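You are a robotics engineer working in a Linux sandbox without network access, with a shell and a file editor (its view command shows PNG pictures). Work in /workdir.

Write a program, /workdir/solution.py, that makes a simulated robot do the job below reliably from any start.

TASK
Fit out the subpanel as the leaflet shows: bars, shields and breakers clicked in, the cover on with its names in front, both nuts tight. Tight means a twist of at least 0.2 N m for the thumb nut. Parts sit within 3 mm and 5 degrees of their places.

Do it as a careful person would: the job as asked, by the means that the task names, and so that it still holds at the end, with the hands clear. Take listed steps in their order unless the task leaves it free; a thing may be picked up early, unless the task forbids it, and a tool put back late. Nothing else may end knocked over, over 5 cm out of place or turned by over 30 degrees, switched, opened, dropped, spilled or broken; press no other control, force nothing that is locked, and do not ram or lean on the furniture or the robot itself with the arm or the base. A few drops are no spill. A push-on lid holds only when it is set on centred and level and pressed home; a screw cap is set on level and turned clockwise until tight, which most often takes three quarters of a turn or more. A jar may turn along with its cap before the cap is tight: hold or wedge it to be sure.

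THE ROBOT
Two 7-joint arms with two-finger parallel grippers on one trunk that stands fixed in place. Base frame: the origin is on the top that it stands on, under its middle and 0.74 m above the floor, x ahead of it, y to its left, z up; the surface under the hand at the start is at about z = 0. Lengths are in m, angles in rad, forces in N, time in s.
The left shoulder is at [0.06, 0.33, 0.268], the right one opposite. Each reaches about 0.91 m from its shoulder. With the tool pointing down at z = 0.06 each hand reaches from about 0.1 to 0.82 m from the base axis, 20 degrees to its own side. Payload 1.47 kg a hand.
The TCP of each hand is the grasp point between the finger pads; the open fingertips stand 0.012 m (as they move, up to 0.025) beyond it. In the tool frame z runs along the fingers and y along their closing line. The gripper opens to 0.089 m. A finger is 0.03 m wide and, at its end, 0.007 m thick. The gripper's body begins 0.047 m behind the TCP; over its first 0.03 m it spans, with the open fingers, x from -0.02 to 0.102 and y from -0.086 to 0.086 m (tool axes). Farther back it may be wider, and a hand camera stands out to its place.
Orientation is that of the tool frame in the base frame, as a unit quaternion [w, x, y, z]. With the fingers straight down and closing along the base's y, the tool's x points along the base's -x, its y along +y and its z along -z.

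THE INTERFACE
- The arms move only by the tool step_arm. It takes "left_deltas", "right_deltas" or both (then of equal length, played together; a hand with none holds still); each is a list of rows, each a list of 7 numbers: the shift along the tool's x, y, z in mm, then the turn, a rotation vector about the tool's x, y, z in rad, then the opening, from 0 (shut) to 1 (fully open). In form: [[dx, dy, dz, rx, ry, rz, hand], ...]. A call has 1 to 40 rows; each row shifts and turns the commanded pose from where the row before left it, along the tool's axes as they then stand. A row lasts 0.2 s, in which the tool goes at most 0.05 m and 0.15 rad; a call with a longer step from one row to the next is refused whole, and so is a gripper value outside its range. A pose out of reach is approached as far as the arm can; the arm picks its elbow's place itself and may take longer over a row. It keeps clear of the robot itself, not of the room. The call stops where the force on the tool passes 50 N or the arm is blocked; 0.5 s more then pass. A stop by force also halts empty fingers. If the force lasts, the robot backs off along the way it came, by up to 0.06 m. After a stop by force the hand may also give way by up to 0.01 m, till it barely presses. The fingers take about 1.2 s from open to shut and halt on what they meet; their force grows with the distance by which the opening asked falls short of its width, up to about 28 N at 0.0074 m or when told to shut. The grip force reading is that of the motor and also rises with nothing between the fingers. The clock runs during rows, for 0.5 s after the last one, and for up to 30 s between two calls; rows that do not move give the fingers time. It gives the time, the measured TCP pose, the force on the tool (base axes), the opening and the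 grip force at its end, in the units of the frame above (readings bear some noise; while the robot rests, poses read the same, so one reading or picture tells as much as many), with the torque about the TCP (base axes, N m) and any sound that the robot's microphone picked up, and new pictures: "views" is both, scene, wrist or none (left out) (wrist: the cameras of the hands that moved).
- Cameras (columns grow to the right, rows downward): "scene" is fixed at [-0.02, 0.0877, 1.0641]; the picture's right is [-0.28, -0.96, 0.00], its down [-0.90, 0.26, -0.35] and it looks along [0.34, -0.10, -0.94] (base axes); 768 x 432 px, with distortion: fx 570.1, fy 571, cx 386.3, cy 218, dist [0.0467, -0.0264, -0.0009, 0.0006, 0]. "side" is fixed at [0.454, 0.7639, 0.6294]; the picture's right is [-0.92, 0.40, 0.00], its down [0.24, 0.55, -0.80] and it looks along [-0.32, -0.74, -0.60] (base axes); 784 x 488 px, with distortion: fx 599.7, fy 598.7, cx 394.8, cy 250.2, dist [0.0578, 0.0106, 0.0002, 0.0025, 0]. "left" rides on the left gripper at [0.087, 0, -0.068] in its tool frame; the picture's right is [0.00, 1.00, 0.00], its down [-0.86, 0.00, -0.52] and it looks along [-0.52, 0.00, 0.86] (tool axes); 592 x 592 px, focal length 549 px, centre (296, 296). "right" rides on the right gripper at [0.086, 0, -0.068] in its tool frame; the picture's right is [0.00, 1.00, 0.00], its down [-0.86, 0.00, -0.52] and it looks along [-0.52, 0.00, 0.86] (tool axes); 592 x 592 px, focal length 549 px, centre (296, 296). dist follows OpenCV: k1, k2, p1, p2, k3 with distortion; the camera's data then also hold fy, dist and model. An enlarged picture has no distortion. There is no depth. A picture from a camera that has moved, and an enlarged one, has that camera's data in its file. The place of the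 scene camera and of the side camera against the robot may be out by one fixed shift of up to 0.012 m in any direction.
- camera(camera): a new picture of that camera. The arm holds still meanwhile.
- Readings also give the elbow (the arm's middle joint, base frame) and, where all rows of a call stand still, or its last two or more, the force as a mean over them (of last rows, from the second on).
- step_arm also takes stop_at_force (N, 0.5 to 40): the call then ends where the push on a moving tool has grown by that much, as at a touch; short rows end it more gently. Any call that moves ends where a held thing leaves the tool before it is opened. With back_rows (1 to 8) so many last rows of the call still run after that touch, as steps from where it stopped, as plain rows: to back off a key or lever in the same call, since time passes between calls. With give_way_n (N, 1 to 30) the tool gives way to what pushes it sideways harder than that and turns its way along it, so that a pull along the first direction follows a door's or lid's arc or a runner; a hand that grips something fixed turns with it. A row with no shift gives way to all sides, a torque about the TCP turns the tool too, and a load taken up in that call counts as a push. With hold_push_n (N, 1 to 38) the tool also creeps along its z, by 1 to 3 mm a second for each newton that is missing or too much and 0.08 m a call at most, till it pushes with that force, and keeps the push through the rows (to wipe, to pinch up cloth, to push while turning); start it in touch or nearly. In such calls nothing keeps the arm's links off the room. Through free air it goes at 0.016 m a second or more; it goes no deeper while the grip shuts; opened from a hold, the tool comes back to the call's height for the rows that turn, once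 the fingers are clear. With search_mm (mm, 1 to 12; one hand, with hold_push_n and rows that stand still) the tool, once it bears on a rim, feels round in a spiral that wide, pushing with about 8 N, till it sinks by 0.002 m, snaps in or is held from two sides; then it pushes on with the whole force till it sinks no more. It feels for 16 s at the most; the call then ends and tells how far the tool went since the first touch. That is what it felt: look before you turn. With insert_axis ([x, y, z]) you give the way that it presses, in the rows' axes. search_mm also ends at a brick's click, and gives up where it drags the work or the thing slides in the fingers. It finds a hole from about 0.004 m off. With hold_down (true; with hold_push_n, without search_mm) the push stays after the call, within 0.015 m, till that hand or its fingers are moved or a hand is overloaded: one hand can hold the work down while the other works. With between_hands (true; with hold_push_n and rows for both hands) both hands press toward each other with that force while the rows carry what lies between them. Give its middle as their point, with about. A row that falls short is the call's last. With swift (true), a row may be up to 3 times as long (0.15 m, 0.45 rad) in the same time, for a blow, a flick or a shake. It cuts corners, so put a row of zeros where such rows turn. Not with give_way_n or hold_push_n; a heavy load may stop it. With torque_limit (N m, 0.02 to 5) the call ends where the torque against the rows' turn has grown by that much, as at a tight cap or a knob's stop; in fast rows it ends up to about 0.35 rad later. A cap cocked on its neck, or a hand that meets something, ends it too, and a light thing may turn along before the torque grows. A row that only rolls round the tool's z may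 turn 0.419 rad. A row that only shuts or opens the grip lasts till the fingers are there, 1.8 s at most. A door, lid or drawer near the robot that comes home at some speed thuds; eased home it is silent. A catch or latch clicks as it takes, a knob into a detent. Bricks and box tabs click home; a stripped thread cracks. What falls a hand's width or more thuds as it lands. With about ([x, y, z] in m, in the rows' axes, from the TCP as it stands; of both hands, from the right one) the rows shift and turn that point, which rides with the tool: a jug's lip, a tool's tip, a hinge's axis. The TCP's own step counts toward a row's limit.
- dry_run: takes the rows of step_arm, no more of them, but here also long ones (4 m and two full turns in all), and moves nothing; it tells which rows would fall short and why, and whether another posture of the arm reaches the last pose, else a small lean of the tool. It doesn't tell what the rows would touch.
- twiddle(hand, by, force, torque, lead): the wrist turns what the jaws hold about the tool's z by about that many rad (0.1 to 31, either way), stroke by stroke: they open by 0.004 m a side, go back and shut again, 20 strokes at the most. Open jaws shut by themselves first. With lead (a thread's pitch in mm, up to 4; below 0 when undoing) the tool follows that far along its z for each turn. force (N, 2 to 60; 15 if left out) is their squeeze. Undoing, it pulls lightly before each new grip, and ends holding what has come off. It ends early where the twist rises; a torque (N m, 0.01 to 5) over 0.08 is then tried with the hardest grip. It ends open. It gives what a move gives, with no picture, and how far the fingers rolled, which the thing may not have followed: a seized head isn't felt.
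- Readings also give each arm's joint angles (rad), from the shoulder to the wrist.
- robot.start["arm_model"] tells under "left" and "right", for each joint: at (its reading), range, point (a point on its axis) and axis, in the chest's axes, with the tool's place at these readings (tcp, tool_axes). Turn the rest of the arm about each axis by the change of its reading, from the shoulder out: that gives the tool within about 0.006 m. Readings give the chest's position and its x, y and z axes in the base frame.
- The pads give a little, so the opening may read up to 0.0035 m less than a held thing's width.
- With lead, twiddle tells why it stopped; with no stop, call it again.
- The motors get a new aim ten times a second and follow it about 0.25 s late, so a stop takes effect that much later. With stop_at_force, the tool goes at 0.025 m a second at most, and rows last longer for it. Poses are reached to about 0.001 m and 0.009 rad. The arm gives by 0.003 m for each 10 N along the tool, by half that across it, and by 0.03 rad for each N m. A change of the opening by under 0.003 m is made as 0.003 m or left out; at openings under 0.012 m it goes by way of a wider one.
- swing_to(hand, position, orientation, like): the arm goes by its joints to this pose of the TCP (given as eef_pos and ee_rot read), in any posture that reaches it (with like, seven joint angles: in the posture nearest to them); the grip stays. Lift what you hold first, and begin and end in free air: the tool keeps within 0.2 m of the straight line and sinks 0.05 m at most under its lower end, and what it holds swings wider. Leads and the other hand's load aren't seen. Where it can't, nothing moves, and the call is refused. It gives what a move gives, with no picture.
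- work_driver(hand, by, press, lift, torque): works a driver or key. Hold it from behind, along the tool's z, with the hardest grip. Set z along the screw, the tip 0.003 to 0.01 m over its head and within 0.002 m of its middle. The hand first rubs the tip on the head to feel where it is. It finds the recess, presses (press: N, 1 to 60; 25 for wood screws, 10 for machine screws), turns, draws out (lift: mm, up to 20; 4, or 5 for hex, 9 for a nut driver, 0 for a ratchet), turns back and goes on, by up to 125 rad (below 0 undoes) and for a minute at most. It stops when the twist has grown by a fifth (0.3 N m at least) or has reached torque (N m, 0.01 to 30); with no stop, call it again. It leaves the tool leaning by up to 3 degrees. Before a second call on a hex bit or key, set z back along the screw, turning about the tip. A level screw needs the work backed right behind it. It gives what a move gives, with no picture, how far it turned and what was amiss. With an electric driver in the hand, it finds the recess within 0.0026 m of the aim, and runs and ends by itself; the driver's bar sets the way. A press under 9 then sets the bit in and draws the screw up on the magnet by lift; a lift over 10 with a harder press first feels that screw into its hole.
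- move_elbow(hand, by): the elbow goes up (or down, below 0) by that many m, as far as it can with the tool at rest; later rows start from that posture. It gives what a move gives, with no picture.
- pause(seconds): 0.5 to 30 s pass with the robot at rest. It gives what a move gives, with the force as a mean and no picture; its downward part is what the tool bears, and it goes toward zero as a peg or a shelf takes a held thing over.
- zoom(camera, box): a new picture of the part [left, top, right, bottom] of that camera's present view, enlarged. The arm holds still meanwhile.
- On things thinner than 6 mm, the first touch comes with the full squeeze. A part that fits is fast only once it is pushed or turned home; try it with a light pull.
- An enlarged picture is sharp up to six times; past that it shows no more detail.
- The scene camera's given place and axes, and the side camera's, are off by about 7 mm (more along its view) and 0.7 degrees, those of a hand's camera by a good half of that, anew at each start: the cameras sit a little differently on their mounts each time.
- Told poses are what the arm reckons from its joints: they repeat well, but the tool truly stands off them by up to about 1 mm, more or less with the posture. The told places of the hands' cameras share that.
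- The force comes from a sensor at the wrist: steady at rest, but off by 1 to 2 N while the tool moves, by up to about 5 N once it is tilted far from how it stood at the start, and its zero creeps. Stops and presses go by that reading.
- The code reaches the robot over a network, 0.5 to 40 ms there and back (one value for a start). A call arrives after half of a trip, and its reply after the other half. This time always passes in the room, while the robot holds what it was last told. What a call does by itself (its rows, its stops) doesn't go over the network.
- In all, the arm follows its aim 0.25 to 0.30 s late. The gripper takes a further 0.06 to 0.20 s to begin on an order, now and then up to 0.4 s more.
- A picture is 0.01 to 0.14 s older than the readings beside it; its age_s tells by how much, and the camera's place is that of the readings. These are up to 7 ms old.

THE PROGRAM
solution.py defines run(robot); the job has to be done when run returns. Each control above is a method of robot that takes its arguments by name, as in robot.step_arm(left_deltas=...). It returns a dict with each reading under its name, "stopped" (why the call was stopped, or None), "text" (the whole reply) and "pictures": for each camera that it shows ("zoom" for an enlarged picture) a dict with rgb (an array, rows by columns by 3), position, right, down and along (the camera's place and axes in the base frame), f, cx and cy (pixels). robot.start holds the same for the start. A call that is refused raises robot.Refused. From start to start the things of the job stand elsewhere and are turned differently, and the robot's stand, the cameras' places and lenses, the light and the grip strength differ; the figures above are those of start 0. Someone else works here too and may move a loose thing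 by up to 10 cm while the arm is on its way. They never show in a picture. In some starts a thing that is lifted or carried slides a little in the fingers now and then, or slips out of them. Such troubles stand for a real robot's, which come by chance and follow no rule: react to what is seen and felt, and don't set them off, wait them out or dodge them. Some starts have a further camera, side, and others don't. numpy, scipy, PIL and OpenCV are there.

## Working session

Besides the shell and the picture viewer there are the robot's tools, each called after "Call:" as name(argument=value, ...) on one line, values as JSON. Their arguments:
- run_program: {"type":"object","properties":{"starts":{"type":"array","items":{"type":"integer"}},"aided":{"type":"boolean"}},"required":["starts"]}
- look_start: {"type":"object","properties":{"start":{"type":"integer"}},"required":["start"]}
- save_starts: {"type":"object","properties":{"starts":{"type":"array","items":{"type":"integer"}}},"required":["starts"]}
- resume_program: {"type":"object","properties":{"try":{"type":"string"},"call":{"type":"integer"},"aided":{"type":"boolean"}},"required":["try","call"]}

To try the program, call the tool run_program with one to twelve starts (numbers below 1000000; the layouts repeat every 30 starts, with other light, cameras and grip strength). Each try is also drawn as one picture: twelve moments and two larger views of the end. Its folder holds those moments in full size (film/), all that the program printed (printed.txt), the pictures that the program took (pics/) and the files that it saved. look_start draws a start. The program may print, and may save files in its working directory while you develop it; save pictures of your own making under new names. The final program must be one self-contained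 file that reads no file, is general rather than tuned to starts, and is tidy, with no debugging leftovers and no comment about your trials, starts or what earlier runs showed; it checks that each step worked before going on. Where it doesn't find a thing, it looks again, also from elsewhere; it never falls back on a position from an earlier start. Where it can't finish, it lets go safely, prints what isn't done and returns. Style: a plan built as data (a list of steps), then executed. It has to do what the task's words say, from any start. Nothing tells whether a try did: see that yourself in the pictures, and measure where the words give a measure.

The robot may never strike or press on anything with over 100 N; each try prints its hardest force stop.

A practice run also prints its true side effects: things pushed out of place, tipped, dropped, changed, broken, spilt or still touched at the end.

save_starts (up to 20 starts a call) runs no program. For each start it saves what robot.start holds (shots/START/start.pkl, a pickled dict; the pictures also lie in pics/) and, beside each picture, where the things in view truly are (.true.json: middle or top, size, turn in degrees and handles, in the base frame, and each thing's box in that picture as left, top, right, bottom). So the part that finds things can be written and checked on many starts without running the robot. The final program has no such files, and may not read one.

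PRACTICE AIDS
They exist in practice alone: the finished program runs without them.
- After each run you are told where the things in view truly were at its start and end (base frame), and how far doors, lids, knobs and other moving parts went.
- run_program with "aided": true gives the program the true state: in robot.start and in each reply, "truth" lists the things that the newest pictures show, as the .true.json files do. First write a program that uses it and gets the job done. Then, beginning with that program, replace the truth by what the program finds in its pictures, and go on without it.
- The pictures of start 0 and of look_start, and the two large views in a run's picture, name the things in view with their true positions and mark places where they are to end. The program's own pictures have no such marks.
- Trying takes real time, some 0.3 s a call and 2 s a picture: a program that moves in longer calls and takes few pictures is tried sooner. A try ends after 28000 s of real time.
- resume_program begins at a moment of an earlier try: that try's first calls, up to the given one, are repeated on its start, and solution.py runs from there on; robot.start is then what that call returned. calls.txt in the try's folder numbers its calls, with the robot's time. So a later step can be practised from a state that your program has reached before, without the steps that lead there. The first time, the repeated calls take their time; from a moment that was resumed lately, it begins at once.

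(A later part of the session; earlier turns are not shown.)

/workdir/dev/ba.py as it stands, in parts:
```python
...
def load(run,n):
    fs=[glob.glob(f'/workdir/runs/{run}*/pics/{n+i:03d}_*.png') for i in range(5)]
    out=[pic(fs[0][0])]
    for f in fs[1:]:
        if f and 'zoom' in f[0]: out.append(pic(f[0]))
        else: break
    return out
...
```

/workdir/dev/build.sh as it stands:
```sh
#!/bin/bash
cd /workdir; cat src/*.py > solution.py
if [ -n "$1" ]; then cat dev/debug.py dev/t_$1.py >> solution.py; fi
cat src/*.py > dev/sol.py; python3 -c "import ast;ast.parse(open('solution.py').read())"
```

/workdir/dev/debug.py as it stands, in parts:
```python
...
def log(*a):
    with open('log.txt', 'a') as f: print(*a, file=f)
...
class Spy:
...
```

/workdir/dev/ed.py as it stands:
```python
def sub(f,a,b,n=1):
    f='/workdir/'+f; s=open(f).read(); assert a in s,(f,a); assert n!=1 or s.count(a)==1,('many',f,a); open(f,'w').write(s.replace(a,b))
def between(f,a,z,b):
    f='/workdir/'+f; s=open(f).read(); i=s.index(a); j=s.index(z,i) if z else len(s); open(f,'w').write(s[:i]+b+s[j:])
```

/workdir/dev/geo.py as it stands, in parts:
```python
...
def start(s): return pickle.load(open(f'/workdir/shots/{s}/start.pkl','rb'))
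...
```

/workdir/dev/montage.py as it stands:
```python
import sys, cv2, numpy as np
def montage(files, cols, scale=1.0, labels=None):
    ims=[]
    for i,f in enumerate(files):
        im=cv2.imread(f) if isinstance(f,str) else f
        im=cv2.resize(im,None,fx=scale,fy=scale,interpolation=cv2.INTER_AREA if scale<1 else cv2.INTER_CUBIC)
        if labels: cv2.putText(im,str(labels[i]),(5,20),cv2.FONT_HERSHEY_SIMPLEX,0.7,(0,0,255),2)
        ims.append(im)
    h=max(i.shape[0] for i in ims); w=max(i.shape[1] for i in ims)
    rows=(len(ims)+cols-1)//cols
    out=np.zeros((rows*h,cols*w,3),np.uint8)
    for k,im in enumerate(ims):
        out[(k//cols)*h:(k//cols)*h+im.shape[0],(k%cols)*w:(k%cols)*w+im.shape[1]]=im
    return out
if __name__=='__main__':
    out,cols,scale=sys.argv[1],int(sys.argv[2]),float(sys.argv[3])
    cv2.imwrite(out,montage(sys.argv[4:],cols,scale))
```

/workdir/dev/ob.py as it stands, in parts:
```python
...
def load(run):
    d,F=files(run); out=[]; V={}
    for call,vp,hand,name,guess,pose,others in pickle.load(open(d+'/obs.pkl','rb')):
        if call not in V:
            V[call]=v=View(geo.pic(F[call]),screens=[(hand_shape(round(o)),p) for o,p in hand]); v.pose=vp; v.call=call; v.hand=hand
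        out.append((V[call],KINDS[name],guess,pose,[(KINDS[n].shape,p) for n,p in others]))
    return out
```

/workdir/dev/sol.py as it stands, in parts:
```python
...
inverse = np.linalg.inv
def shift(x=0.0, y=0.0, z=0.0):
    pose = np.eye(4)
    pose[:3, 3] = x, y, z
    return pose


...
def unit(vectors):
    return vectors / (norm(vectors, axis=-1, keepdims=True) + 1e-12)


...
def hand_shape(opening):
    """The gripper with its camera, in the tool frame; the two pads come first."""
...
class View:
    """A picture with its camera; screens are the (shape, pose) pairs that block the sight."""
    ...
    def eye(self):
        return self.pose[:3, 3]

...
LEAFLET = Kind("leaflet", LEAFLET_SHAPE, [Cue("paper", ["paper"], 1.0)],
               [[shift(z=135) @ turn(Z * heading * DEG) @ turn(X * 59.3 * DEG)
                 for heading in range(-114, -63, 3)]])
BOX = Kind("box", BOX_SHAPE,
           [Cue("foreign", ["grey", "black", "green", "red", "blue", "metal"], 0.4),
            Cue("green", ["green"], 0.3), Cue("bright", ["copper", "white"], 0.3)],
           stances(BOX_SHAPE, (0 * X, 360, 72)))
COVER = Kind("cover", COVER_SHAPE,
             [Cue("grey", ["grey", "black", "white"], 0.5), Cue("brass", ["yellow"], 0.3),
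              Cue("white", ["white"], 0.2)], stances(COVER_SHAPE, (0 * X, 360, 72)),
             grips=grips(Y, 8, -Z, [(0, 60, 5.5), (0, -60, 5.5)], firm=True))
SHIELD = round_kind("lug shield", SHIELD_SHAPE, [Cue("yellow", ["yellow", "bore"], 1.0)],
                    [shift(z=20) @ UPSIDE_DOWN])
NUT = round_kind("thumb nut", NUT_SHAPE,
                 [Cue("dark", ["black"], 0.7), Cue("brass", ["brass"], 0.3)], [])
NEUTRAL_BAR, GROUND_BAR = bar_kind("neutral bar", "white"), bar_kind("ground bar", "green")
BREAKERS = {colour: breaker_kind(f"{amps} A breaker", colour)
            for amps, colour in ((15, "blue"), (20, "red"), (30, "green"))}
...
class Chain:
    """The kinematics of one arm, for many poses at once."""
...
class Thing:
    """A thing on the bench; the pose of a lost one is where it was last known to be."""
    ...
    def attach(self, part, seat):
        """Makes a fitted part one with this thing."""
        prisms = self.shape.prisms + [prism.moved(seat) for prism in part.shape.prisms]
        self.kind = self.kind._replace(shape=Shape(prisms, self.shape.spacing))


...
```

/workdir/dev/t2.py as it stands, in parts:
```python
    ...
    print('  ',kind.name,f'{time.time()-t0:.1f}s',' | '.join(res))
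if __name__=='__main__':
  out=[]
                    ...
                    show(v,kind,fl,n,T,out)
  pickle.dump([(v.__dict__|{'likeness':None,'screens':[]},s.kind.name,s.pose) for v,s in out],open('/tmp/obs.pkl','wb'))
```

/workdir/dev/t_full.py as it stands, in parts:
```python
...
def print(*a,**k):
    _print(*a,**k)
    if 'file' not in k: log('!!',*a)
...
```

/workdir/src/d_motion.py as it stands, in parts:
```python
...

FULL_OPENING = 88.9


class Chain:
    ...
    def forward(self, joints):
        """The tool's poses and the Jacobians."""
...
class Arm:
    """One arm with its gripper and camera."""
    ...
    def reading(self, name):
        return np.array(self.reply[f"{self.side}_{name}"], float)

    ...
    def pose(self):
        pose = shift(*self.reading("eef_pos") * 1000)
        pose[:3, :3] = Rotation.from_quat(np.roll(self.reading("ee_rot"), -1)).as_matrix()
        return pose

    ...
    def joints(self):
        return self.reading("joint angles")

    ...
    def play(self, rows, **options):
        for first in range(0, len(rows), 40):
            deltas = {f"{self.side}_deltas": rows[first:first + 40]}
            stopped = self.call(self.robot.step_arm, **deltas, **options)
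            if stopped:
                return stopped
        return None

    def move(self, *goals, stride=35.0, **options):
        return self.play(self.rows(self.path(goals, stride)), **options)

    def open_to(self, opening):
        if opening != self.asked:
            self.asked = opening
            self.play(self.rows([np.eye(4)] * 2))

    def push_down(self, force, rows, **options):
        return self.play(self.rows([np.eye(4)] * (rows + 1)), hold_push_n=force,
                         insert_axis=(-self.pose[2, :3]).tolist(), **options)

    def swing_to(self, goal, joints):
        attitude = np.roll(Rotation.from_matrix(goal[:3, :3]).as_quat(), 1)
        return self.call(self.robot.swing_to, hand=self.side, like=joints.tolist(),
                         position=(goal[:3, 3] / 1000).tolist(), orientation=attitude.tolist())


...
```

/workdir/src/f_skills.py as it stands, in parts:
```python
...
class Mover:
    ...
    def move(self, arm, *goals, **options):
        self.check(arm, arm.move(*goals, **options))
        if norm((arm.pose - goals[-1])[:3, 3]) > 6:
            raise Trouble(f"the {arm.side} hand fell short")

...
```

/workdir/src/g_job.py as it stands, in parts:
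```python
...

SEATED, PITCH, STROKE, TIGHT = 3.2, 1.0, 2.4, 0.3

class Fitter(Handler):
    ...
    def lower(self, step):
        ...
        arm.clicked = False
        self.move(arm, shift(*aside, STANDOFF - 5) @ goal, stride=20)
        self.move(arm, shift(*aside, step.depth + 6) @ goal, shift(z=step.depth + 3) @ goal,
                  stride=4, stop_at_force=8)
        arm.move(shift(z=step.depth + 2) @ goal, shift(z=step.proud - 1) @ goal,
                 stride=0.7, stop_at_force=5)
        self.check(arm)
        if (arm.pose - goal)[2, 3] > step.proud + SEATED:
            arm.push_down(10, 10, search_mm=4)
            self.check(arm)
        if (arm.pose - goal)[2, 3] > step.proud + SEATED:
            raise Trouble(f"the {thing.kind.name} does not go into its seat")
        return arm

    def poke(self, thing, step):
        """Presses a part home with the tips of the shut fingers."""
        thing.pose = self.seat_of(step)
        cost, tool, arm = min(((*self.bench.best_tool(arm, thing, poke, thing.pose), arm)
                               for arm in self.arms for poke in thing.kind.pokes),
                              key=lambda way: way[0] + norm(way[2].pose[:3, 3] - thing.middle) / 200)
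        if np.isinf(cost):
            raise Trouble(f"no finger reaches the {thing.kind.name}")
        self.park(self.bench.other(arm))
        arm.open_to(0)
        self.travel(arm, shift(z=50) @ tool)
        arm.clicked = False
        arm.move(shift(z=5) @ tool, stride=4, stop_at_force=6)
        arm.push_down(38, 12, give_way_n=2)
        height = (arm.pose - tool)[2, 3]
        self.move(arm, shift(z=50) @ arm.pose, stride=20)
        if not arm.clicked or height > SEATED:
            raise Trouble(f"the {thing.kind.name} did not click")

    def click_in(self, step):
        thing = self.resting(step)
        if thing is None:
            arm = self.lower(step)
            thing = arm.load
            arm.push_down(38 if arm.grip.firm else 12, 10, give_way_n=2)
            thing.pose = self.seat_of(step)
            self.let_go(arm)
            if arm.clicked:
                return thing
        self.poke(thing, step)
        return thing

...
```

```bash
cd /workdir && cut -c1-330 runs/014_start1/log.txt | grep -E "stopped|hold"; grep -h "hold_push_n" runs/00[89]_*/log.txt runs/010*/log.txt | grep -v give_way | grep -v search | cut -c1-200
```

```text
  #1 step_ l t142.6 p[243.4  85.3  58.7] F[-0.9, 0.7, 36.8] M[0.13, 0.05, 0.01] o8.1/27.5 q[ 0.9  -0.2   0.03  2.83 -0.01  0.5  -0.73] {'hold_push_n': 38, 'give_way_n': 2} {'heard': 'snap'}
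  #3 step_ l t145.0 p[241.6  88.9  52.2] F[-0.1, -0.1, 1.1] M[0.01, -0.03, -0.01] o14.8/0.0 q[ 0.9  -0.18  0.03  2.84 -0.01  0.49 -0.72]  {'stopped': 'stopped in row 1 (left hand): the force on the tool passed its limit at 50 N (the readings are from after the stop)', 'stops so far': '1, the hardest at 50 N'}
  #9 step_ l t152.2 p[241.8  88.   67.1] F[-10.8, 14.9, 39.2] M[0.2, 0.15, -0.04] o0.0/21.4 q[ 0.9  -0.24  0.04  2.83 -0.    0.55 -0.73] {'hold_push_n': 38} {'stops so far': '1, the hardest at 50 N'}
  #10 step_ l t153.0 p[241.8  87.9  67.4] F[-0.3, 0.0, 1.6] M[0.0, 0.02, -0.01] o0.0/21.6 q[ 0.9  -0.24  0.04  2.83  0.    0.55 -0.73]  {'stopped': 'stopped in row 1 (left hand): the force on the tool passed its limit at 56 N (the readings are from after the stop)', 'stops so far': '2, the hardest at 56 N'}
  #14 step_ l t158.1 p[241.3  88.3  67. ] F[-0.6, 1.1, 36.6] M[0.04, -0.13, -0.04] o0.0/21.9 q[ 0.89 -0.25  0.05  2.85 -0.01  0.53 -0.71] {'hold_push_n': 38, 'give_way_n': 2} {'stops so far': '2, the hardest at 56 N'}
  #19 step_ l t163.9 p[238.6  91.7  67. ] F[-1.6, 0.3, 39.1] M[-0.01, -0.12, 0.01] o0.0/21.9 q[ 0.88 -0.27  0.07  2.87 -0.02  0.52 -0.7 ] {'hold_push_n': 38, 'give_way_n': 2} {'stops so far': '2, the hardest at 56 N'}
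  #39 step_ l t68.5 p[244.3 120.1  55. ] F[-2.1, 2.0, 10.4] M[0.02, 0.0, 0.01] o22.1/28.3 q[ 0.82 -0.27  0.04  2.9  -0.    0.53 -0.5 ] {'hold_push_n': 10} 
  #40 step_ l t70.3 p[244.4 119.9  54.8] F[-5.0, 5.1, 19.8] M[0.12, 0.08, 0.01] o22.1/27.7 q[ 0.82 -0.26  0.04  2.9  -0.    0.53 -0.5 ] {'hold_push_n': 20} 
  #41 step_ l t72.0 p[244.9 118.5  47.3] F[-8.2, 2.7, 27.8] M[0.05, 0.14, 0.01] o22.1/27.7 q[ 0.82 -0.23  0.04  2.9  -0.    0.49 -0.5 ] {'hold_push_n': 30} 
  #42 step_ l t73.8 p[244.9 118.5  47.2] F[-10.9, 6.8, 38.1] M[0.03, 0.18, 0.03] o22.1/28.4 q[ 0.82 -0.23  0.04  2.9   0.    0.49 -0.5 ] {'hold_push_n': 38} 
  #62 step_ l t103.0 p[208.9  51.7  80. ] F[-0.7, 1.0, 7.1] M[0.04, -0.01, -0.01] o46.0/27.2 q[ 1.02 -0.24  0.06  2.78  0.05  0.6   1.25] {'hold_push_n': 10} 
  #63 step_ l t104.8 p[209.3  51.5  79.8] F[-2.6, 5.8, 19.5] M[0.26, 0.15, -0.02] o46.0/27.5 q[ 1.01 -0.23  0.06  2.77  0.05  0.61  1.25] {'hold_push_n': 20} 
  #64 step_ l t106.5 p[208.1  52.   78.6] F[-8.8, 10.0, 29.3] M[0.31, 0.23, 0.03] o46.0/27.5 q[ 1.01 -0.23  0.07  2.78  0.05  0.6   1.25] {'hold_push_n': 30} {'heard': 'snap'}
  #65 step_ l t108.3 p[208.5  51.9  77.3] F[-11.6, 11.8, 37.0] M[0.54, 0.15, 0.06] o46.0/28.1 q[ 1.01 -0.23  0.07  2.78  0.04  0.6   1.26] {'hold_push_n': 38} 
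  #85 step_ l t138.4 p[232.3  56.5  79.3] F[-2.3, 3.2, 8.4] M[0.15, 0.07, 0.07] o46.0/26.9 q[ 0.95 -0.21  0.07  2.76 -0.01  0.59  1.24] {'hold_push_n': 10} 
  #86 step_ l t140.2 p[232.4  56.2  79.1] F[-4.6, 7.0, 18.6] M[0.35, 0.23, 0.07] o46.0/27.5 q[ 0.95 -0.21  0.07  2.76 -0.01  0.59  1.24] {'hold_push_n': 20} 
  #87 step_ l t141.9 p[232.5  57.2  77.7] F[-8.3, 12.8, 30.2] M[0.45, 0.28, 0.05] o46.0/27.3 q[ 0.95 -0.21  0.07  2.76 -0.01  0.59  1.24] {'hold_push_n': 30} {'heard': 'snap'}
  #88 step_ l t143.7 p[232.6  57.2  77.5] F[-9.8, 16.4, 38.1] M[0.47, 0.34, 0.03] o46.0/27.4 q[ 0.95 -0.21  0.07  2.76 -0.01  0.58  1.24] {'hold_push_n': 38} 
  #108 step_ l t173.6 p[256.6  60.9  80.4] F[-4.8, 1.2, 9.5] M[0.08, 0.3, 0.13] o46.0/27.1 q[ 0.86 -0.17  0.1   2.71 -0.02  0.62  1.18] {'hold_push_n': 10} 
  #109 step_ l t175.3 p[256.5  62.2  79.2] F[-7.5, 7.0, 18.6] M[-0.03, 0.28, 0.04] o46.0/27.9 q[ 0.86 -0.17  0.09  2.71 -0.02  0.61  1.18] {'hold_push_n': 20} {'heard': 'snap'}
  #110 step_ l t177.1 p[256.6  62.1  78.9] F[-11.1, 9.4, 28.8] M[0.33, 0.24, 0.21] o46.0/27.4 q[ 0.85 -0.17  0.1   2.71 -0.02  0.61  1.18] {'hold_push_n': 30} 
  #111 step_ l t178.8 p[256.9  61.9  78. ] F[-12.4, 13.7, 36.9] M[0.19, 0.41, 0.12] o46.0/28.0 q[ 0.85 -0.17  0.09  2.71 -0.01  0.6   1.17] {'hold_push_n': 38} 
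  #132 step_ r t210.6 p[281.9  67.4  79.8] F[-2.6, -2.0, 8.9] M[-0.16, 0.22, 0.08] o46.0/27.3 q[ 0.96  0.18  0.1   2.29 -0.04  0.66  0.89] {'hold_push_n': 10} 
  #133 step_ r t212.4 p[282.2  67.8  79.7] F[-4.5, -5.7, 17.7] M[-0.31, 0.35, 0.17] o46.0/27.8 q[ 0.96  0.18  0.1   2.29 -0.04  0.67  0.89] {'hold_push_n': 20} 
  #134 step_ r t214.1 p[282.1  67.8  78.3] F[-8.7, -12.0, 28.2] M[-0.37, 0.16, 0.11] o46.0/27.3 q[ 0.96  0.18  0.1   2.29 -0.05  0.65  0.9 ] {'hold_push_n': 30} {'heard': 'snap'}
  #135 step_ r t215.8 p[282.3  67.8  78. ] F[-9.5, -15.1, 36.8] M[-0.48, 0.41, 0.13] o46.0/28.1 q[ 0.96  0.19  0.1   2.29 -0.04  0.66  0.89] {'hold_push_n': 38} 
  #157 step_ l t250.3 p[306.5  73.   80.2] F[-4.4, -0.1, 7.2] M[-0.08, 0.24, 0.07] o46.0/27.9 q[ 0.74 -0.11  0.07  2.65 -0.    0.59  1.02] {'hold_push_n': 10} 
  #158 step_ l t252.0 p[306.6  73.2  79.3] F[-6.5, 6.6, 17.9] M[-0.01, 0.32, 0.01] o46.0/27.5 q[ 0.74 -0.1   0.07  2.65  0.    0.59  1.02] {'hold_push_n': 20} {'heard': 'snap'}
  #159 step_ l t253.8 p[306.6  73.1  79.1] F[-12.1, 8.4, 28.3] M[0.24, 0.3, 0.04] o46.0/26.9 q[ 0.74 -0.1   0.07  2.65 -0.01  0.59  1.03] {'hold_push_n': 30} 
  #160 step_ l t255.5 p[306.9  73.   77.5] F[-11.6, 12.6, 35.7] M[0.27, 0.45, -0.04] o46.0/28.0 q[ 0.74 -0.1   0.07  2.65 -0.01  0.59  1.03] {'hold_push_n': 38} 
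  #180 step_ l t284.2 p[331.3  78.2  79.2] F[-3.8, 2.3, 8.1] M[0.12, 0.15, -0.03] o46.0/27.4 q[ 0.73 -0.07  0.02  2.61 -0.02  0.58  0.99] {'hold_push_n': 10} 
  #181 step_ l t285.9 p[331.6  78.1  79. ] F[-6.4, 5.7, 17.7] M[0.24, 0.32, -0.06] o46.0/27.8 q[ 0.73 -0.06  0.02  2.6  -0.02  0.59  0.98] {'hold_push_n': 20} 
  #182 step_ l t287.7 p[331.4  78.5  77.8] F[-9.9, 9.0, 27.5] M[0.31, 0.3, -0.02] o46.0/26.9 q[ 0.73 -0.06  0.02  2.61 -0.03  0.58  0.99] {'hold_push_n': 30} {'heard': 'snap'}
  #183 step_ l t289.4 p[331.5  78.4  77.3] F[-12.6, 11.9, 37.0] M[0.46, 0.46, -0.03] o46.0/28.0 q[ 0.73 -0.06  0.02  2.6  -0.03  0.58  0.99] {'hold_push_n': 38} 
  #204 step_ r t323.6 p[356.5  83.5  78.9] F[-2.3, -4.0, 8.4] M[-0.2, 0.24, 0.09] o46.0/27.3 q[ 0.89  0.33  0.06  2.09 -0.04  0.71  0.78] {'hold_push_n': 10} 
  #205 step_ r t325.4 p[356.9  83.8  78.8] F[-5.2, -8.7, 18.3] M[-0.37, 0.46, 0.13] o46.0/27.3 q[ 0.89  0.33  0.06  2.08 -0.04  0.72  0.77] {'hold_push_n': 20} 
  #206 step_ r t327.1 p[356.7  83.7  77.8] F[-8.8, -13.8, 30.1] M[-0.59, 0.58, 0.13] o46.0/27.7 q[ 0.89  0.33  0.06  2.08 -0.04  0.72  0.77] {'hold_push_n': 30} {'heard': 'snap'}
  #207 step_ r t328.9 p[356.7  83.7  77.8] F[-10.9, -16.6, 36.1] M[-0.66, 0.61, 0.13] o46.0/27.3 q[ 0.89  0.33  0.06  2.08 -0.04  0.72  0.77] {'hold_push_n': 38} 
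  #227 step_ r t359.8 p[381.1  88.8  80.3] F[-2.1, -3.3, 8.3] M[-0.17, 0.22, 0.11] o46.0/27.6 q[ 0.89  0.38  0.03  2.   -0.01  0.75  0.72] {'hold_push_n': 10} 
  #228 step_ r t361.5 p[381.   88.7  79.2] F[-5.7, -8.0, 19.5] M[-0.44, 0.34, 0.18] o46.0/27.2 q[ 0.89  0.38  0.03  2.   -0.02  0.76  0.72] {'hold_push_n': 20} {'heard': 'snap'}
  #229 step_ r t363.2 p[381.   88.7  79.1] F[-9.5, -12.9, 29.2] M[-0.48, 0.32, 0.17] o46.0/27.2 q[ 0.89  0.38  0.03  2.   -0.02  0.75  0.72] {'hold_push_n': 30} 
  #230 step_ r t365.0 p[381.6  88.9  77.7] F[-11.9, -16.0, 36.5] M[-0.64, 0.45, 0.15] o46.0/27.1 q[ 0.89  0.39  0.03  2.   -0.02  0.75  0.72] {'hold_push_n': 38} 
  #189 step_ l t319.9 p[177.2 108.7  96.7] F[-1.5, 3.0, 5.8] M[0.01, -0.05, -0.02] o26.0/27.9 q[ 1.1  -0.37  0.03  2.79 -0.06  0.93 -0.2 ] {'hold_push_n': 5} 
```

```bash
cd /workdir/dev && python3 - <<'EOF'
from ed import *
between('src/d_motion.py',"    def push_down(","    def swing_to(",'''    def press(self, force):
        """Presses straight down and eases off again, aiming the way that the joints give."""
        levers = self.chain.forward(self.joints[None])[1][0, :3]
        way = -unit(levers @ levers[2])
        for push, rows in ((min(-force * way[2], 38), 10), (1.5, 6)):
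            if self.play(self.rows([np.eye(4)] * (rows + 1)), hold_push_n=push,
                         insert_axis=(way @ self.pose[:3, :3]).tolist()):
                break

    def feel_in(self):
        """Feels round in a spiral till the load sinks in."""
        self.play(self.rows([np.eye(4)] * 11), hold_push_n=10, search_mm=4,
                  insert_axis=(-self.pose[2, :3]).tolist())

''')
sub('src/g_job.py',"arm.push_down(10, 10, search_mm=4)","arm.feel_in()")
sub('src/g_job.py',"""        arm.move(shift(z=5) @ tool, stride=4, stop_at_force=6)
        arm.push_down(38, 12, give_way_n=2)
""","""        if not arm.move(shift(z=5) @ tool, stride=4, stop_at_force=6):
            arm.move(shift(z=-3) @ tool, stride=1, stop_at_force=4)
        arm.press(PRESS)
""")
sub('src/g_job.py',"arm.push_down(38 if arm.grip.firm else 12, 10, give_way_n=2)","arm.press(PRESS if arm.grip.firm else 12)")
sub('src/g_job.py',"SEATED, PITCH, STROKE, TIGHT = 3.2, 1.0, 2.4, 0.3","SEATED, PRESS, PITCH, STROKE, TIGHT = 3.2, 39.0, 1.0, 2.4, 0.3")
EOF
cd ..; cat > dev/t_press.py <<'EOF'
def run(robot):
    robot.start.setdefault('arm_model',_pk.loads(bytes.fromhex(_ST)))
    r=Spy(robot); arm=Arm(r,'left'); arm.asked=0
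    def show(t): print(t,arm.pose[:3,3].round(1),arm.reading('force'))
    L=arm.chain.forward(arm.joints[None])[1][0,:3]; print(unit(L@L[2]))
    arm.press(39); show('pushed')
    arm.open_to(15); show('open')
    for k in range(2): arm.play([[0,0,-1,0,0,0,15/88.9]]); show('up 1')
    arm.play([[0,0,-20,0,0,0,15/88.9]]*2); show('up 40')
    arm.open_to(0); arm.move(shift(z=-40)@arm.pose,stride=1.5,stop_at_force=4); show('down')
    arm.press(39); show('pushed')
    for k in range(2): arm.play([[0,0,-1,0,0,0,0]]); show('up 1')
    arm.play([[0,0,-10,0,0,0,0]]); show('up 10')
    arm.move(shift(z=-20)@arm.pose,stride=1,stop_at_force=4); show('down')
    arm.feel_in(); show('felt'); print(arm.reply['stopped'])
    for k in range(2): arm.play([[0,0,-1,0,0,0,0]]); show('up 1')
    arm.play([[0,0,-10,0,0,0,0]]); show('up 10')
EOF
tail -1 dev/t_swing.py >> dev/t_press.py; dev/build.sh press
```

```text
(no output)
```

Call:
resume_program(try="013_start1", call=64)

```text
start 1: the program ran to its end; ended at 183 s after 18 calls; force stops 0; side effects: none; picture: runs/015_start1/film.png
truly, at the start (base frame, m): subpanel box middle [0.299, 0.015, 0.036], turned -95.0 degrees; panel cover middle [0.34, 0.315, 0.037], turned -85.0 degrees; neutral bar middle [0.184, 0.226, 0.015], turned -174.0 degrees; ground bar middle [0.19, 0.356, 0.02], turned -85.0 degrees; lug shield middle [0.189, -0.22, 0.019], turned -88.0 degrees; lug shield middle [0.191, -0.28, 0.019], turned -88.0 degrees; thirty amp breaker middle [0.386, -0.273, 0.039], turned -88.0 degrees; twenty amp breaker middle [0.274, -0.338, 0.039], turned -88.0 degrees; fifteen amp breaker middle [0.389, -0.397, 0.039], turned -88.0 degrees; fifteen amp breaker middle [0.271, -0.214, 0.039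], turned -88.0 degrees; twenty amp breaker middle [0.384, -0.211, 0.039], turned -88.0 degrees; thirty amp breaker middle [0.273, -0.276, 0.039], turned -88.0 degrees; twenty amp breaker middle [0.387, -0.335, 0.039], turned -88.0 degrees; fifteen amp breaker middle [0.277, -0.415, 0.021], turned 66.0 degrees; thumb nut middle [0.2, -0.333, 0.017], turned -122.0 degrees; thumb nut middle [0.194, -0.4, 0.017], turned -88.0 degrees
truly, at the end (base frame, m): subpanel box middle [0.298, 0.016, 0.036], turned -95.0 degrees; panel cover middle [0.34, 0.315, 0.037], turned -85.0 degrees; neutral bar middle [0.244, 0.087, 0.033], turned 85.0 degrees; ground bar middle [0.19, 0.356, 0.02], turned -85.0 degrees; lug shield middle [0.189, -0.22, 0.019], turned -88.0 degrees; lug shield middle [0.191, -0.28, 0.019], turned -88.0 degrees; thirty amp breaker middle [0.386, -0.273, 0.039], turned -88.0 degrees; twenty amp breaker middle [0.274, -0.338, 0.039], turned -88.0 degrees; fifteen amp breaker middle [0.389, -0.397, 0.039], turned -88.0 degrees; fifteen amp breaker middle [0.271, -0.214, 0.039], turned -88.0 degrees; twenty amp breaker middle [0.384, -0.211, 0.039], turned -88.0 degrees; thirty amp breaker middle [0.273, -0.276, 0.039], turned -88.0 degrees; twenty amp breaker middle [0.387, -0.335, 0.039], turned -88.0 degrees; fifteen amp breaker middle [0.277, -0.415, 0.021], turned 66.0 degrees; thumb nut middle [0.2, -0.333, 0.017], turned -122.0 degrees; thumb nut middle [0.194, -0.4, 0.017], turned -88.0 degrees
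[ 0.46 -0.62  0.64]
pushed [243.3  86.1  59.8] [-2.1  0.3  4.6]
open [243.3  86.1  59.7] [ 0.  -0.2  0. ]
up 1 [243.2  87.1  58.5] [-0.1 -0.2  0.2]
up 1 [243.3  87.1  59.7] [-0.2 -0.2  0. ]
up 40 [242.3  86.6  99.5] [-0.1 -0.1  0. ]
down [242.7  86.3  67.3] [-0.3  0.   0.4]
pushed [241.2  88.7  67.1] [-2.7  3.4  8.7]
up 1 [241.2  88.6  67.2] [-2.   2.5  6.1]
up 1 [241.2  88.6  67.2] [-1.2  1.2  3.5]
up 10 [240.8  88.9  76.2] [-0.2  0.1 -0.3]
down [241.2  88.8  67.4] [-0.6  0.2  0.7]
felt [237.1  90.8  67.2] [ 1.5 -1.9  6.7]
None
up 1 [237.2  91.1  67.2] [-0.1 -3.3  4.8]
up 1 [237.2  91.1  67.2] [-0.2 -3.4  4.7]
up 10 [235.1  94.4  74.6] [-0.3  0.  -0.1]
```

```bash
cd /workdir && cut -c1-230 runs/015_start1/log.txt | grep -E "stopped|hold"
```

```text
  #1 step_ l t142.6 p[242.7  86.3  59.8] F[9.4, -14.3, 17.8] M[-0.05, -0.14, 0.01] o8.1/27.5 q[ 0.9  -0.22  0.04  2.86 -0.02  0.48 -0.71] {'hold_push_n': np.float64(24.83347489393558)} {'heard': 'snap'}
  #2 step_ l t144.3 p[243.3  86.1  59.8] F[-2.1, 0.3, 4.6] M[-0.4, 0.08, 0.05] o8.1/27.5 q[ 0.9  -0.21  0.03  2.83 -0.    0.51 -0.73] {'hold_push_n': 1.5} 
  #8 step_ l t154.6 p[242.7  86.3  67.3] F[-0.3, 0.0, 0.4] M[0.01, 0.01, 0.0] o0.0/22.3 q[ 0.9  -0.23  0.04  2.82 -0.    0.56 -0.73] {'stop_at_force': 4} {'stopped': 'stopped in row 24 (left hand): touch'}
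  #9 step_ l t157.1 p[240.3  89.3  67.3] F[7.2, -12.0, 22.6] M[0.08, -0.31, -0.14] o0.0/21.4 q[ 0.9  -0.27  0.04  2.87 -0.02  0.5  -0.72] {'hold_push_n': np.float64(25.13062997713146)} 
  #10 step_ l t158.8 p[241.2  88.7  67.1] F[-2.7, 3.4, 8.7] M[0.0, 0.02, -0.05] o0.0/21.8 q[ 0.9  -0.24  0.04  2.83  0.    0.55 -0.73] {'hold_push_n': 1.5} 
  #14 step_ l t163.7 p[241.2  88.8  67.4] F[-0.6, 0.2, 0.7] M[0.0, -0.05, 0.0] o0.0/22.6 q[ 0.9  -0.24  0.04  2.83 -0.    0.56 -0.73] {'stop_at_force': 4} {'stopped': 'stopped in row 11 (left hand): touch'}
  #15 step_ l t180.6 p[237.1  90.8  67.2] F[1.5, -1.9, 6.7] M[-0.04, -0.06, -0.02] o0.0/22.9 q[ 0.9  -0.27  0.05  2.85  0.    0.54 -0.72] {'hold_push_n': 10, 'search_mm': 4} {'the left tool went since the first touch': '[-0.0039, 
```

```bash
cd /workdir/dev && cat > comp.py <<'EOF'
from vt import *
s=pickle.load(open('/workdir/shots/1/start.pkl','rb'))
ch={k[0]:Chain(s['arm_model'][k],s['chest position']) for k in('left','right')}
D=[('l',[0.9,-0.24,0.04,2.83,0,0.55,-0.73],(0,0,1),(-10.8,14.9,39.2)),
('l',[0.9,-0.27,0.04,2.87,-0.02,0.5,-0.72],(0.46,-0.62,0.64),(7.2,-12,22.6)),
('l',[0.9,-0.22,0.04,2.86,-0.02,0.48,-0.71],(0.46,-0.62,0.64),(9.4,-14.3,17.8)),
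('l',[0.73,-0.06,0.02,2.6,-0.03,0.58,0.99],(0,0,1),(-12.6,11.9,37)),
('r',[0.96,0.19,0.1,2.29,-0.04,0.66,0.89],(0,0,1),(-9.5,-15.1,36.8)),
('r',[0.89,0.39,0.03,2.,-0.02,0.75,0.72],(0,0,1),(-11.9,-16,36.5))]
for k in (0.4e-6,0.6e-6,1e-6):
  print(k)
  for a,q,d,F in D:
    T,J=ch[a].forward(np.array([q])); R=T[0,:3,:3]; L=J[0,:3]
    C=R*[0.15,0.15,0.3]@R.T+k*L@L.T; f=inverse(C)@d; print('  ',f*F[2]/f[2],F,'way',C[2]*37)
EOF
python3 comp.py
```

```text
4e-07
   [-7.57 10.51 39.2 ] (-10.8, 14.9, 39.2) way [ 2.07 -2.87 14.08]
   [ 28.45 -37.24  22.6 ] (7.2, -12, 22.6) way [ 1.93 -2.79 14.15]
   [ 21.48 -28.21  17.8 ] (9.4, -14.3, 17.8) way [ 1.99 -2.85 13.99]
   [-9.27  9.   37.  ] (-12.6, 11.9, 37) way [ 2.61 -2.54 14.96]
   [ -7.08 -12.33  36.8 ] (-9.5, -15.1, 36.8) way [ 1.99  3.42 16.02]
   [ -9.35 -12.23  36.5 ] (-11.9, -16, 36.5) way [ 2.54  3.32 17.28]
6e-07
   [-9.25 12.66 39.2 ] (-10.8, 14.9, 39.2) way [ 3.13 -4.3  15.57]
   [ 27.04 -35.26  22.6 ] (7.2, -12, 22.6) way [ 3.01 -4.25 15.68]
   [ 19.92 -26.08  17.8 ] (9.4, -14.3, 17.8) way [ 3.06 -4.29 15.44]
   [-11.51  10.94  37.  ] (-12.6, 11.9, 37) way [ 3.99 -3.82 16.9 ]
   [ -8.67 -15.06  36.8 ] (-9.5, -15.1, 36.8) way [ 3.    5.13 18.48]
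   [-11.51 -15.04  36.5 ] (-11.9, -16, 36.5) way [ 3.82  4.98 20.37]
1e-06
   [-11.21  15.13  39.2 ] (-10.8, 14.9, 39.2) way [ 5.25 -7.14 18.55]
   [ 24.61 -31.9   22.6 ] (7.2, -12, 22.6) way [ 5.17 -7.16 18.73]
   [ 17.37 -22.62  17.8 ] (9.4, -14.3, 17.8) way [ 5.21 -7.18 18.34]
   [-14.15  13.22  37.  ] (-12.6, 11.9, 37) way [ 6.75 -6.37 20.77]
   [-10.55 -18.3   36.8 ] (-9.5, -15.1, 36.8) way [ 5.03  8.54 23.4 ]
   [-14.1  -18.43  36.5 ] (-11.9, -16, 36.5) way [ 6.38  8.3  26.56]
```

```bash
cd /workdir/dev && python3 - <<'EOF'
from ed import *
sub('src/d_motion.py',"""        \"\"\"Presses straight down and eases off again, aiming the way that the joints give.\"\"\"
        levers = self.chain.forward(self.joints[None])[1][0, :3]
        way = -unit(levers @ levers[2])
""","""        \"\"\"Presses straight down and eases off again; the aim allows for how the arm gives.\"\"\"
        axes, levers = self.pose[:3, :3], self.chain.forward(self.joints[None])[1][0, :3]
        way = -unit((axes * TOOL_GIVE @ axes.T + JOINT_GIVE * levers @ levers.T)[2])
""")
sub('src/d_motion.py',"insert_axis=(way @ self.pose[:3, :3]).tolist()):","insert_axis=(way @ axes).tolist()):")
sub('src/d_motion.py',"hold_push_n=push,","hold_push_n=float(push),")
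sub('src/d_motion.py',"FULL_OPENING = 88.9\n","FULL_OPENING = 88.9\nTOOL_GIVE, JOINT_GIVE = (0.15, 0.15, 0.3), 0.85e-6\n")
sub('src/f_skills.py',"[:3, 3]) > 6:","[:3, 3]) > 10:")
EOF
./build.sh full
```

```text
(no output)
```

Call:
run_program(starts=[1], aided=true)

```text
start 1: the program ran to its end; ended at 255 s after 112 calls; force stops 0; side effects: none; picture: runs/016_start1/film.png
truly, at the start (base frame, m): subpanel box middle [0.299, 0.015, 0.036], turned -95.0 degrees; panel cover middle [0.34, 0.315, 0.037], turned -85.0 degrees; neutral bar middle [0.184, 0.226, 0.015], turned -174.0 degrees; ground bar middle [0.19, 0.356, 0.02], turned -85.0 degrees; lug shield middle [0.189, -0.22, 0.019], turned -88.0 degrees; lug shield middle [0.191, -0.28, 0.019], turned -88.0 degrees; thirty amp breaker middle [0.386, -0.273, 0.039], turned -88.0 degrees; twenty amp breaker middle [0.274, -0.338, 0.039], turned -88.0 degrees; fifteen amp breaker middle [0.389, -0.397, 0.039], turned -88.0 degrees; fifteen amp breaker middle [0.271, -0.214, 0.039], turned -88.0 degrees; twenty amp breaker middle [0.384, -0.211, 0.039], turned -88.0 degrees; thirty amp breaker middle [0.273, -0.276, 0.039], turned -88.0 degrees; twenty amp breaker middle [0.387, -0.335, 0.039], turned -88.0 degrees; fifteen amp breaker middle [0.277, -0.415, 0.021], turned 66.0 degrees; thumb nut middle [0.2, -0.333, 0.017], turned -122.0 degrees; thumb nut middle [0.194, -0.4, 0.017], turned -88.0 degrees
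truly, at the end (base frame, m): subpanel box middle [0.299, 0.015, 0.036], turned -95.0 degrees; panel cover middle [0.34, 0.315, 0.037], turned -85.0 degrees; neutral bar middle [0.351, -0.094, 0.061], turned -166.0 degrees; ground bar middle [0.19, 0.356, 0.02], turned -85.0 degrees; lug shield middle [0.189, -0.22, 0.019], turned -88.0 degrees; lug shield middle [0.191, -0.28, 0.019], turned -88.0 degrees; thirty amp breaker middle [0.386, -0.273, 0.039], turned -88.0 degrees; twenty amp breaker middle [0.274, -0.338, 0.039], turned -88.0 degrees; fifteen amp breaker middle [0.389, -0.397, 0.039], turned -88.0 degrees; fifteen amp breaker middle [0.271, -0.214, 0.039], turned -88.0 degrees; twenty amp breaker middle [0.384, -0.211, 0.039], turned -88.0 degrees; thirty amp breaker middle [0.273, -0.276, 0.039], turned -88.0 degrees; twenty amp breaker middle [0.387, -0.335, 0.039], turned -88.0 degrees; fifteen amp breaker middle [0.277, -0.415, 0.021], turned 66.0 degrees; thumb nut middle [0.2, -0.333, 0.017], turned -122.0 degrees; thumb nut middle [0.194, -0.4, 0.017], turned -88.0 degrees
neutral bar in the white socket: the neutral bar is not in the fingers
neutral bar in the white socket: not found: neutral bar
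neutral bar in the white socket: no grip reaches the neutral bar
neutral bar in the white socket: no grip reaches the neutral bar
neutral bar in the white socket: no grip reaches the neutral bar
neutral bar in the white socket: no grip reaches the neutral bar
Stopping: neutral bar in the white socket failed 6 times.
Not done: neutral bar in the white socket; ground bar in the green socket; shield on lug 1; shield on lug 2; 30 A breaker in slot 1; 20 A breaker in slot 2; 15 A breaker in slot 3; 15 A breaker in slot 4; 20 A breaker in slot 5; 30 A breaker in slot 6; 20 A breaker in slot 7; 15 A breaker in slot 8; cover on; nut 1 tight; nut 2 tight
```

```bash
cd /workdir && sed -n '/^== neutral/,$p' runs/016_start1/log.txt | grep -vE "camera" | cut -c1-210 | sed -n 1,34p;  sed -n '/^== neutral/,$p' runs/016_start1/log.txt | grep -E "sightings|found|!!" | cut -c1-170
```

```text
== neutral bar in the white socket cpu 24
  take right neutral bar [184. 227.  15.] w 70 dir [ 0.   -0.97  0.26] cpu 31
  #43 step_ r t97.5 p[ 482.7 -389.6  320.5] F[0.1, 0.0, 0.4] M[0.01, 0.04, -0.01] o76.8/0.0 q[-0.13 -0.2   0.09  2.   -0.18  1.33  1.52]  
  #44 swing r t99.8 p[187.  200.7 100.8] F[-0.1, 0.2, 0.8] M[-0.05, -0.02, 0.01] o76.8/0.0 q[1.26 0.29 0.06 2.16 0.16 0.46 2.65] {'hand': 'right'} 
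   fit neutral bar [-0.46 -0.14 -0.74] [ 0.43 -0.03  0.56] 0.77/0.93 ERR [-0.1  1.  -0.9] tilt 90/89
  #46 step_ r t100.6 p[186.3 205.5  76.4] F[-0.1, -0.3, 0.9] M[0.02, -0.01, 0.01] o76.8/0.0 q[1.26 0.35 0.07 2.15 0.18 0.39 2.62]  
  #47 step_ r t103.5 p[184.9 218.2  32.3] F[-0.4, 0.3, 0.5] M[-0.04, -0.04, 0.01] o76.8/0.1 q[1.26 0.48 0.08 2.11 0.19 0.3  2.61] {'stop_at_force': 8} 
  #48 step_ r t105.2 p[184.9 218.2  32.4] F[-0.3, 0.2, 0.6] M[-0.03, -0.05, 0.01] o69.9/26.7 q[1.26 0.48 0.08 2.11 0.19 0.3  2.61]  
  #49 step_ r t106.7 p[184.5 217.9 102.4] F[-0.8, 0.0, 0.0] M[0.02, -0.11, -0.01] o69.9/26.8 q[1.28 0.33 0.05 2.1  0.17 0.47 2.65]  
  hand_over [ 279.8 -195.7  170. ] r[ -15.   -35.5 -134.3]
  #50 swing r t108.9 p[370.2   5.  260.4] F[-0.5, -0.2, 0.6] M[0.01, -0.05, 0.0] o69.9/26.6 q[ 0.96 -0.07 -0.13  2.02 -0.01  1.18  2.17] {'hand': 'right'} 
  #51 swing r t110.7 p[ 348.3 -128.2  169.6] F[-1.0, 0.5, -0.9] M[-0.03, -0.07, 0.06] o42.3/1.3 q[ 0.48 -0.18 -0.13  2.43  0.48  1.14  1.28] {'hand': 'right'} {'stopped': 'stopped (right hand): the held thing l
!! neutral bar in the white socket: the neutral bar is not in the fingers
  #52 step_ r t112.3 p[ 349.7 -125.   171.9] F[-0.1, 0.4, 0.6] M[-0.05, -0.04, 0.05] o77.1/0.0 q[ 0.48 -0.18 -0.12  2.43  0.47  1.13  1.29]  
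  #53 step_ r t113.2 p[ 349.8 -125.   171.9] F[-0.2, 0.3, 0.6] M[-0.05, -0.05, 0.04] o88.7/0.1 q[ 0.48 -0.18 -0.12  2.43  0.47  1.13  1.29]  
  #54 swing r t117.4 p[322.8 -94.1 327.4] F[-0.2, 0.1, 0.2] M[0.0, -0.04, 0.02] o88.7/0.1 q[ 0.58 -0.42 -0.06  2.19  0.31  1.42 -1.74] {'hand': 'right'} 
  #56 swing r t121.1 p[ 370.1 -122.2  328.4] F[-0.2, 0.1, 0.6] M[-0.01, 0.01, -0.02] o88.7/0.1 q[ 0.62 -0.55  0.09  2.34 -0.22  1.13  0.92] {'hand': 'right'} 
   sightings neutral bar 2.6s 0.32/0.48 [357 -94  34] | 0.30/0.38 [360 -97  35] | 0.37/0.00 [ 279 -300   16]
   still lost neutral bar [ 340.7 -118.2  153.6] ERR [-10.3 -24.2  92.6] tilt 100/78
  #58 swing r t126.6 p[ 139.6 -589.5  290.1] F[0.0, 0.0, 0.2] M[0.01, 0.02, 0.0] o88.7/0.0 q[-1.23 -0.72 -0.03  2.48 -0.02  1.39 -0.21] {'hand': 'right'} 
  #59 swing l t129.8 p[274.8 -17.6 327.9] F[-0.1, 0.3, -0.4] M[-0.05, 0.01, 0.0] o88.7/0.1 q[ 0.83 -0.24 -0.    2.03  0.34  1.39 -1.75] {'hand': 'left'} 
  #61 swing l t133.6 p[329.2  -4.6 327.9] F[0.1, -0.3, 0.5] M[0.06, 0.06, 0.01] o88.7/0.1 q[ 0.9  -0.35  0.1   2.19 -0.24  1.09  0.93] {'hand': 'left'} 
   sightings neutral bar 2.4s 0.35/0.57 [363 -95  34] | 0.48/0.39 [ 377 -108    9]
   still lost neutral bar [ 340.7 -118.2  153.6] ERR [-10.3 -24.2  92.6] tilt 100/78
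  #63 swing l t139.2 p[139.9 589.2 289.5] F[0.0, -0.1, -0.1] M[0.02, 0.01, -0.01] o88.7/0.1 q[-1.23 -0.73 -0.03  2.48 -0.02  1.39 -0.21] {'hand': 'left'} 
  #64 swing r t141.7 p[ 291.5 -230.6  327.8] F[-0.2, 0.1, 0.0] M[0.01, -0.03, 0.02] o88.7/0.1 q[ 0.23 -0.78 -0.09  2.42  0.27  1.54 -1.7 ] {'hand': 'right'} 
  #66 swing r t145.3 p[ 326.2 -274.1  327.9] F[-0.1, -0.1, 0.4] M[0.01, 0.03, -0.01] o88.7/0.1 q[ 0.28 -0.94  0.09  2.55 -0.18  1.3   0.87] {'hand': 'right'} 
   sightings neutral bar 2.5s 0.44/0.54 [364 -77  11] | 0.46/0.47 [367 -89  12]
   still lost neutral bar [ 340.7 -118.2  153.6] ERR [-10.3 -24.2  92.6] tilt 100/78
  #68 swing r t150.4 p[ 139.4 -590.1  289.8] F[-0.1, 0.1, 0.4] M[-0.01, 0.0, 0.0] o88.7/0.0 q[-1.23 -0.72 -0.03  2.48 -0.02  1.39 -0.21] {'hand': 'right'} 
   sightings neutral bar 0.0s 
   still lost neutral bar [ 340.7 -118.2  153.6] ERR [-10.3 -24.2  92.6] tilt 100/78
  #69 swing r t153.7 p[ 150.1 -257.7  327.7] F[-0.1, -0.2, 0.2] M[0.04, 0.01, -0.01] o88.7/0.2 q[ 1.04 -1.53  0.1   2.67 -0.18  1.81  0.91] {'hand': 'right'} 
  #71 swing r t155.6 p[ 139.8 -237.5  327.7] F[0.1, 0.2, 0.2] M[-0.02, 0.03, 0.0] o88.7/0.2 q[ 0.84 -1.62  0.    2.7   0.01  1.73 -0.02] {'hand': 'right'} 
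!! neutral bar in the white socket: the neutral bar is not in the fingers
   sightings neutral bar 2.6s 0.32/0.48 [357 -94  34] | 0.30/0.38 [360 -97  35] | 0.37/0.00 [ 279 -300   16]
   sightings neutral bar 2.4s 0.35/0.57 [363 -95  34] | 0.48/0.39 [ 377 -108    9]
   sightings neutral bar 2.5s 0.44/0.54 [364 -77  11] | 0.46/0.47 [367 -89  12]
   sightings neutral bar 0.0s 
   sightings neutral bar 2.6s 
   sightings neutral bar 2.1s 
   sightings neutral bar 2.2s 
   sightings neutral bar 2.3s 
   sightings neutral bar 2.0s 
   sightings neutral bar 2.2s 
   sightings neutral bar 2.3s 
!! neutral bar in the white socket: not found: neutral bar
   sightings neutral bar 2.7s 0.27/0.68 [ 248 -230    8] | 0.32/0.48 [357 -94  33] | 0.35/0.31 [ 363 -102   49]
   sightings neutral bar 2.4s 0.42/0.65 [358 -94  44] | 0.53/0.39 [ 376 -108    9]
   found neutral bar [358.2 -93.6  43.8] ERR [  7.2   0.4 -17.2] tilt 100/90
!! neutral bar in the white socket: no grip reaches the neutral bar
!! neutral bar in the white socket: no grip reaches the neutral bar
!! neutral bar in the white socket: no grip reaches the neutral bar
!! neutral bar in the white socket: no grip reaches the neutral bar
!! Stopping: neutral bar in the white socket failed 6 times.
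!! Not done: neutral bar in the white socket; ground bar in the green socket; shield on lug 1; shield on lug 2; 30 A breaker in slot 1; 20 A breaker in slot 2; 15 A break
```

```bash
cd /workdir && grep "#51 " runs/016_start1/log.txt | cut -c150-; cat > dev/ob.py <<'EOF'
from vt import *
import re
KINDS={k.name:k for k in (LEAFLET,BOX,COVER,SHIELD,NUT,NEUTRAL_BAR,GROUND_BAR,*BREAKERS.values())}
def files(run):
    d=glob.glob(f'/workdir/runs/{run}*')[0]
    calls=[int(m) for m in re.findall(r'#(\d+) (?:camera|zoom)',open(d+'/log.txt').read())]
    return d,dict(zip(calls,[f for f in sorted(glob.glob(d+'/pics/*.png'),key=lambda f:int(f.split('/')[-1].split('_')[0])) if '/000_' not in f]))
def load(run,calls=None):
    d,F=files(run); out={}
    for o in pickle.load(open(d+'/obs.pkl','rb')):
        if (calls and o['call'] not in calls) or o['call'] not in F: continue
        op,p=o['hand'][o['side']=='right']
        v=View(geo.pic(F[o['call']]),o['mount'],[(hand_shape(round(op)),p)]); v.call=o['call']; v.o=o; v.tool=p
        v.things=[]
        for n,pose,lost in o['things']:
            t=Thing(KINDS[n],pose); t.lost=lost; v.things.append(t)
        for n,seat in o['done']: v.things[0].attach(Thing(KINDS[n],seat),seat)
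        out[v.call]=v
    return out
def show(run,calls,out='/tmp/m.png',cols=3,size=None):
    d,F=files(run); ims=[cv2.imread(F[c]) for c in calls]
    if size: ims=[cv2.resize(i,(size,size),interpolation=cv2.INTER_AREA) for i in ims]
    for im,c in zip(ims,calls): cv2.putText(im,str(c),(5,20),0,0.7,(0,0,255),2)
    while len(ims)%cols: ims.append(0*ims[0])
    cv2.imwrite(out,np.vstack([np.hstack(ims[i:i+cols]) for i in range(0,len(ims),cols)]))
if __name__=='__main__':
    c=[int(a) for a in sys.argv[2:]]; show(sys.argv[1],c,cols=min(3,len(c)))
EOF
cd dev; python3 ob.py 016 55 57
```

```text
 'right'} {'stopped': 'stopped (right hand): the held thing left the tool', 'heard': 'thud', 'stopped (right hand)': 'the held thing left the tool'}
```

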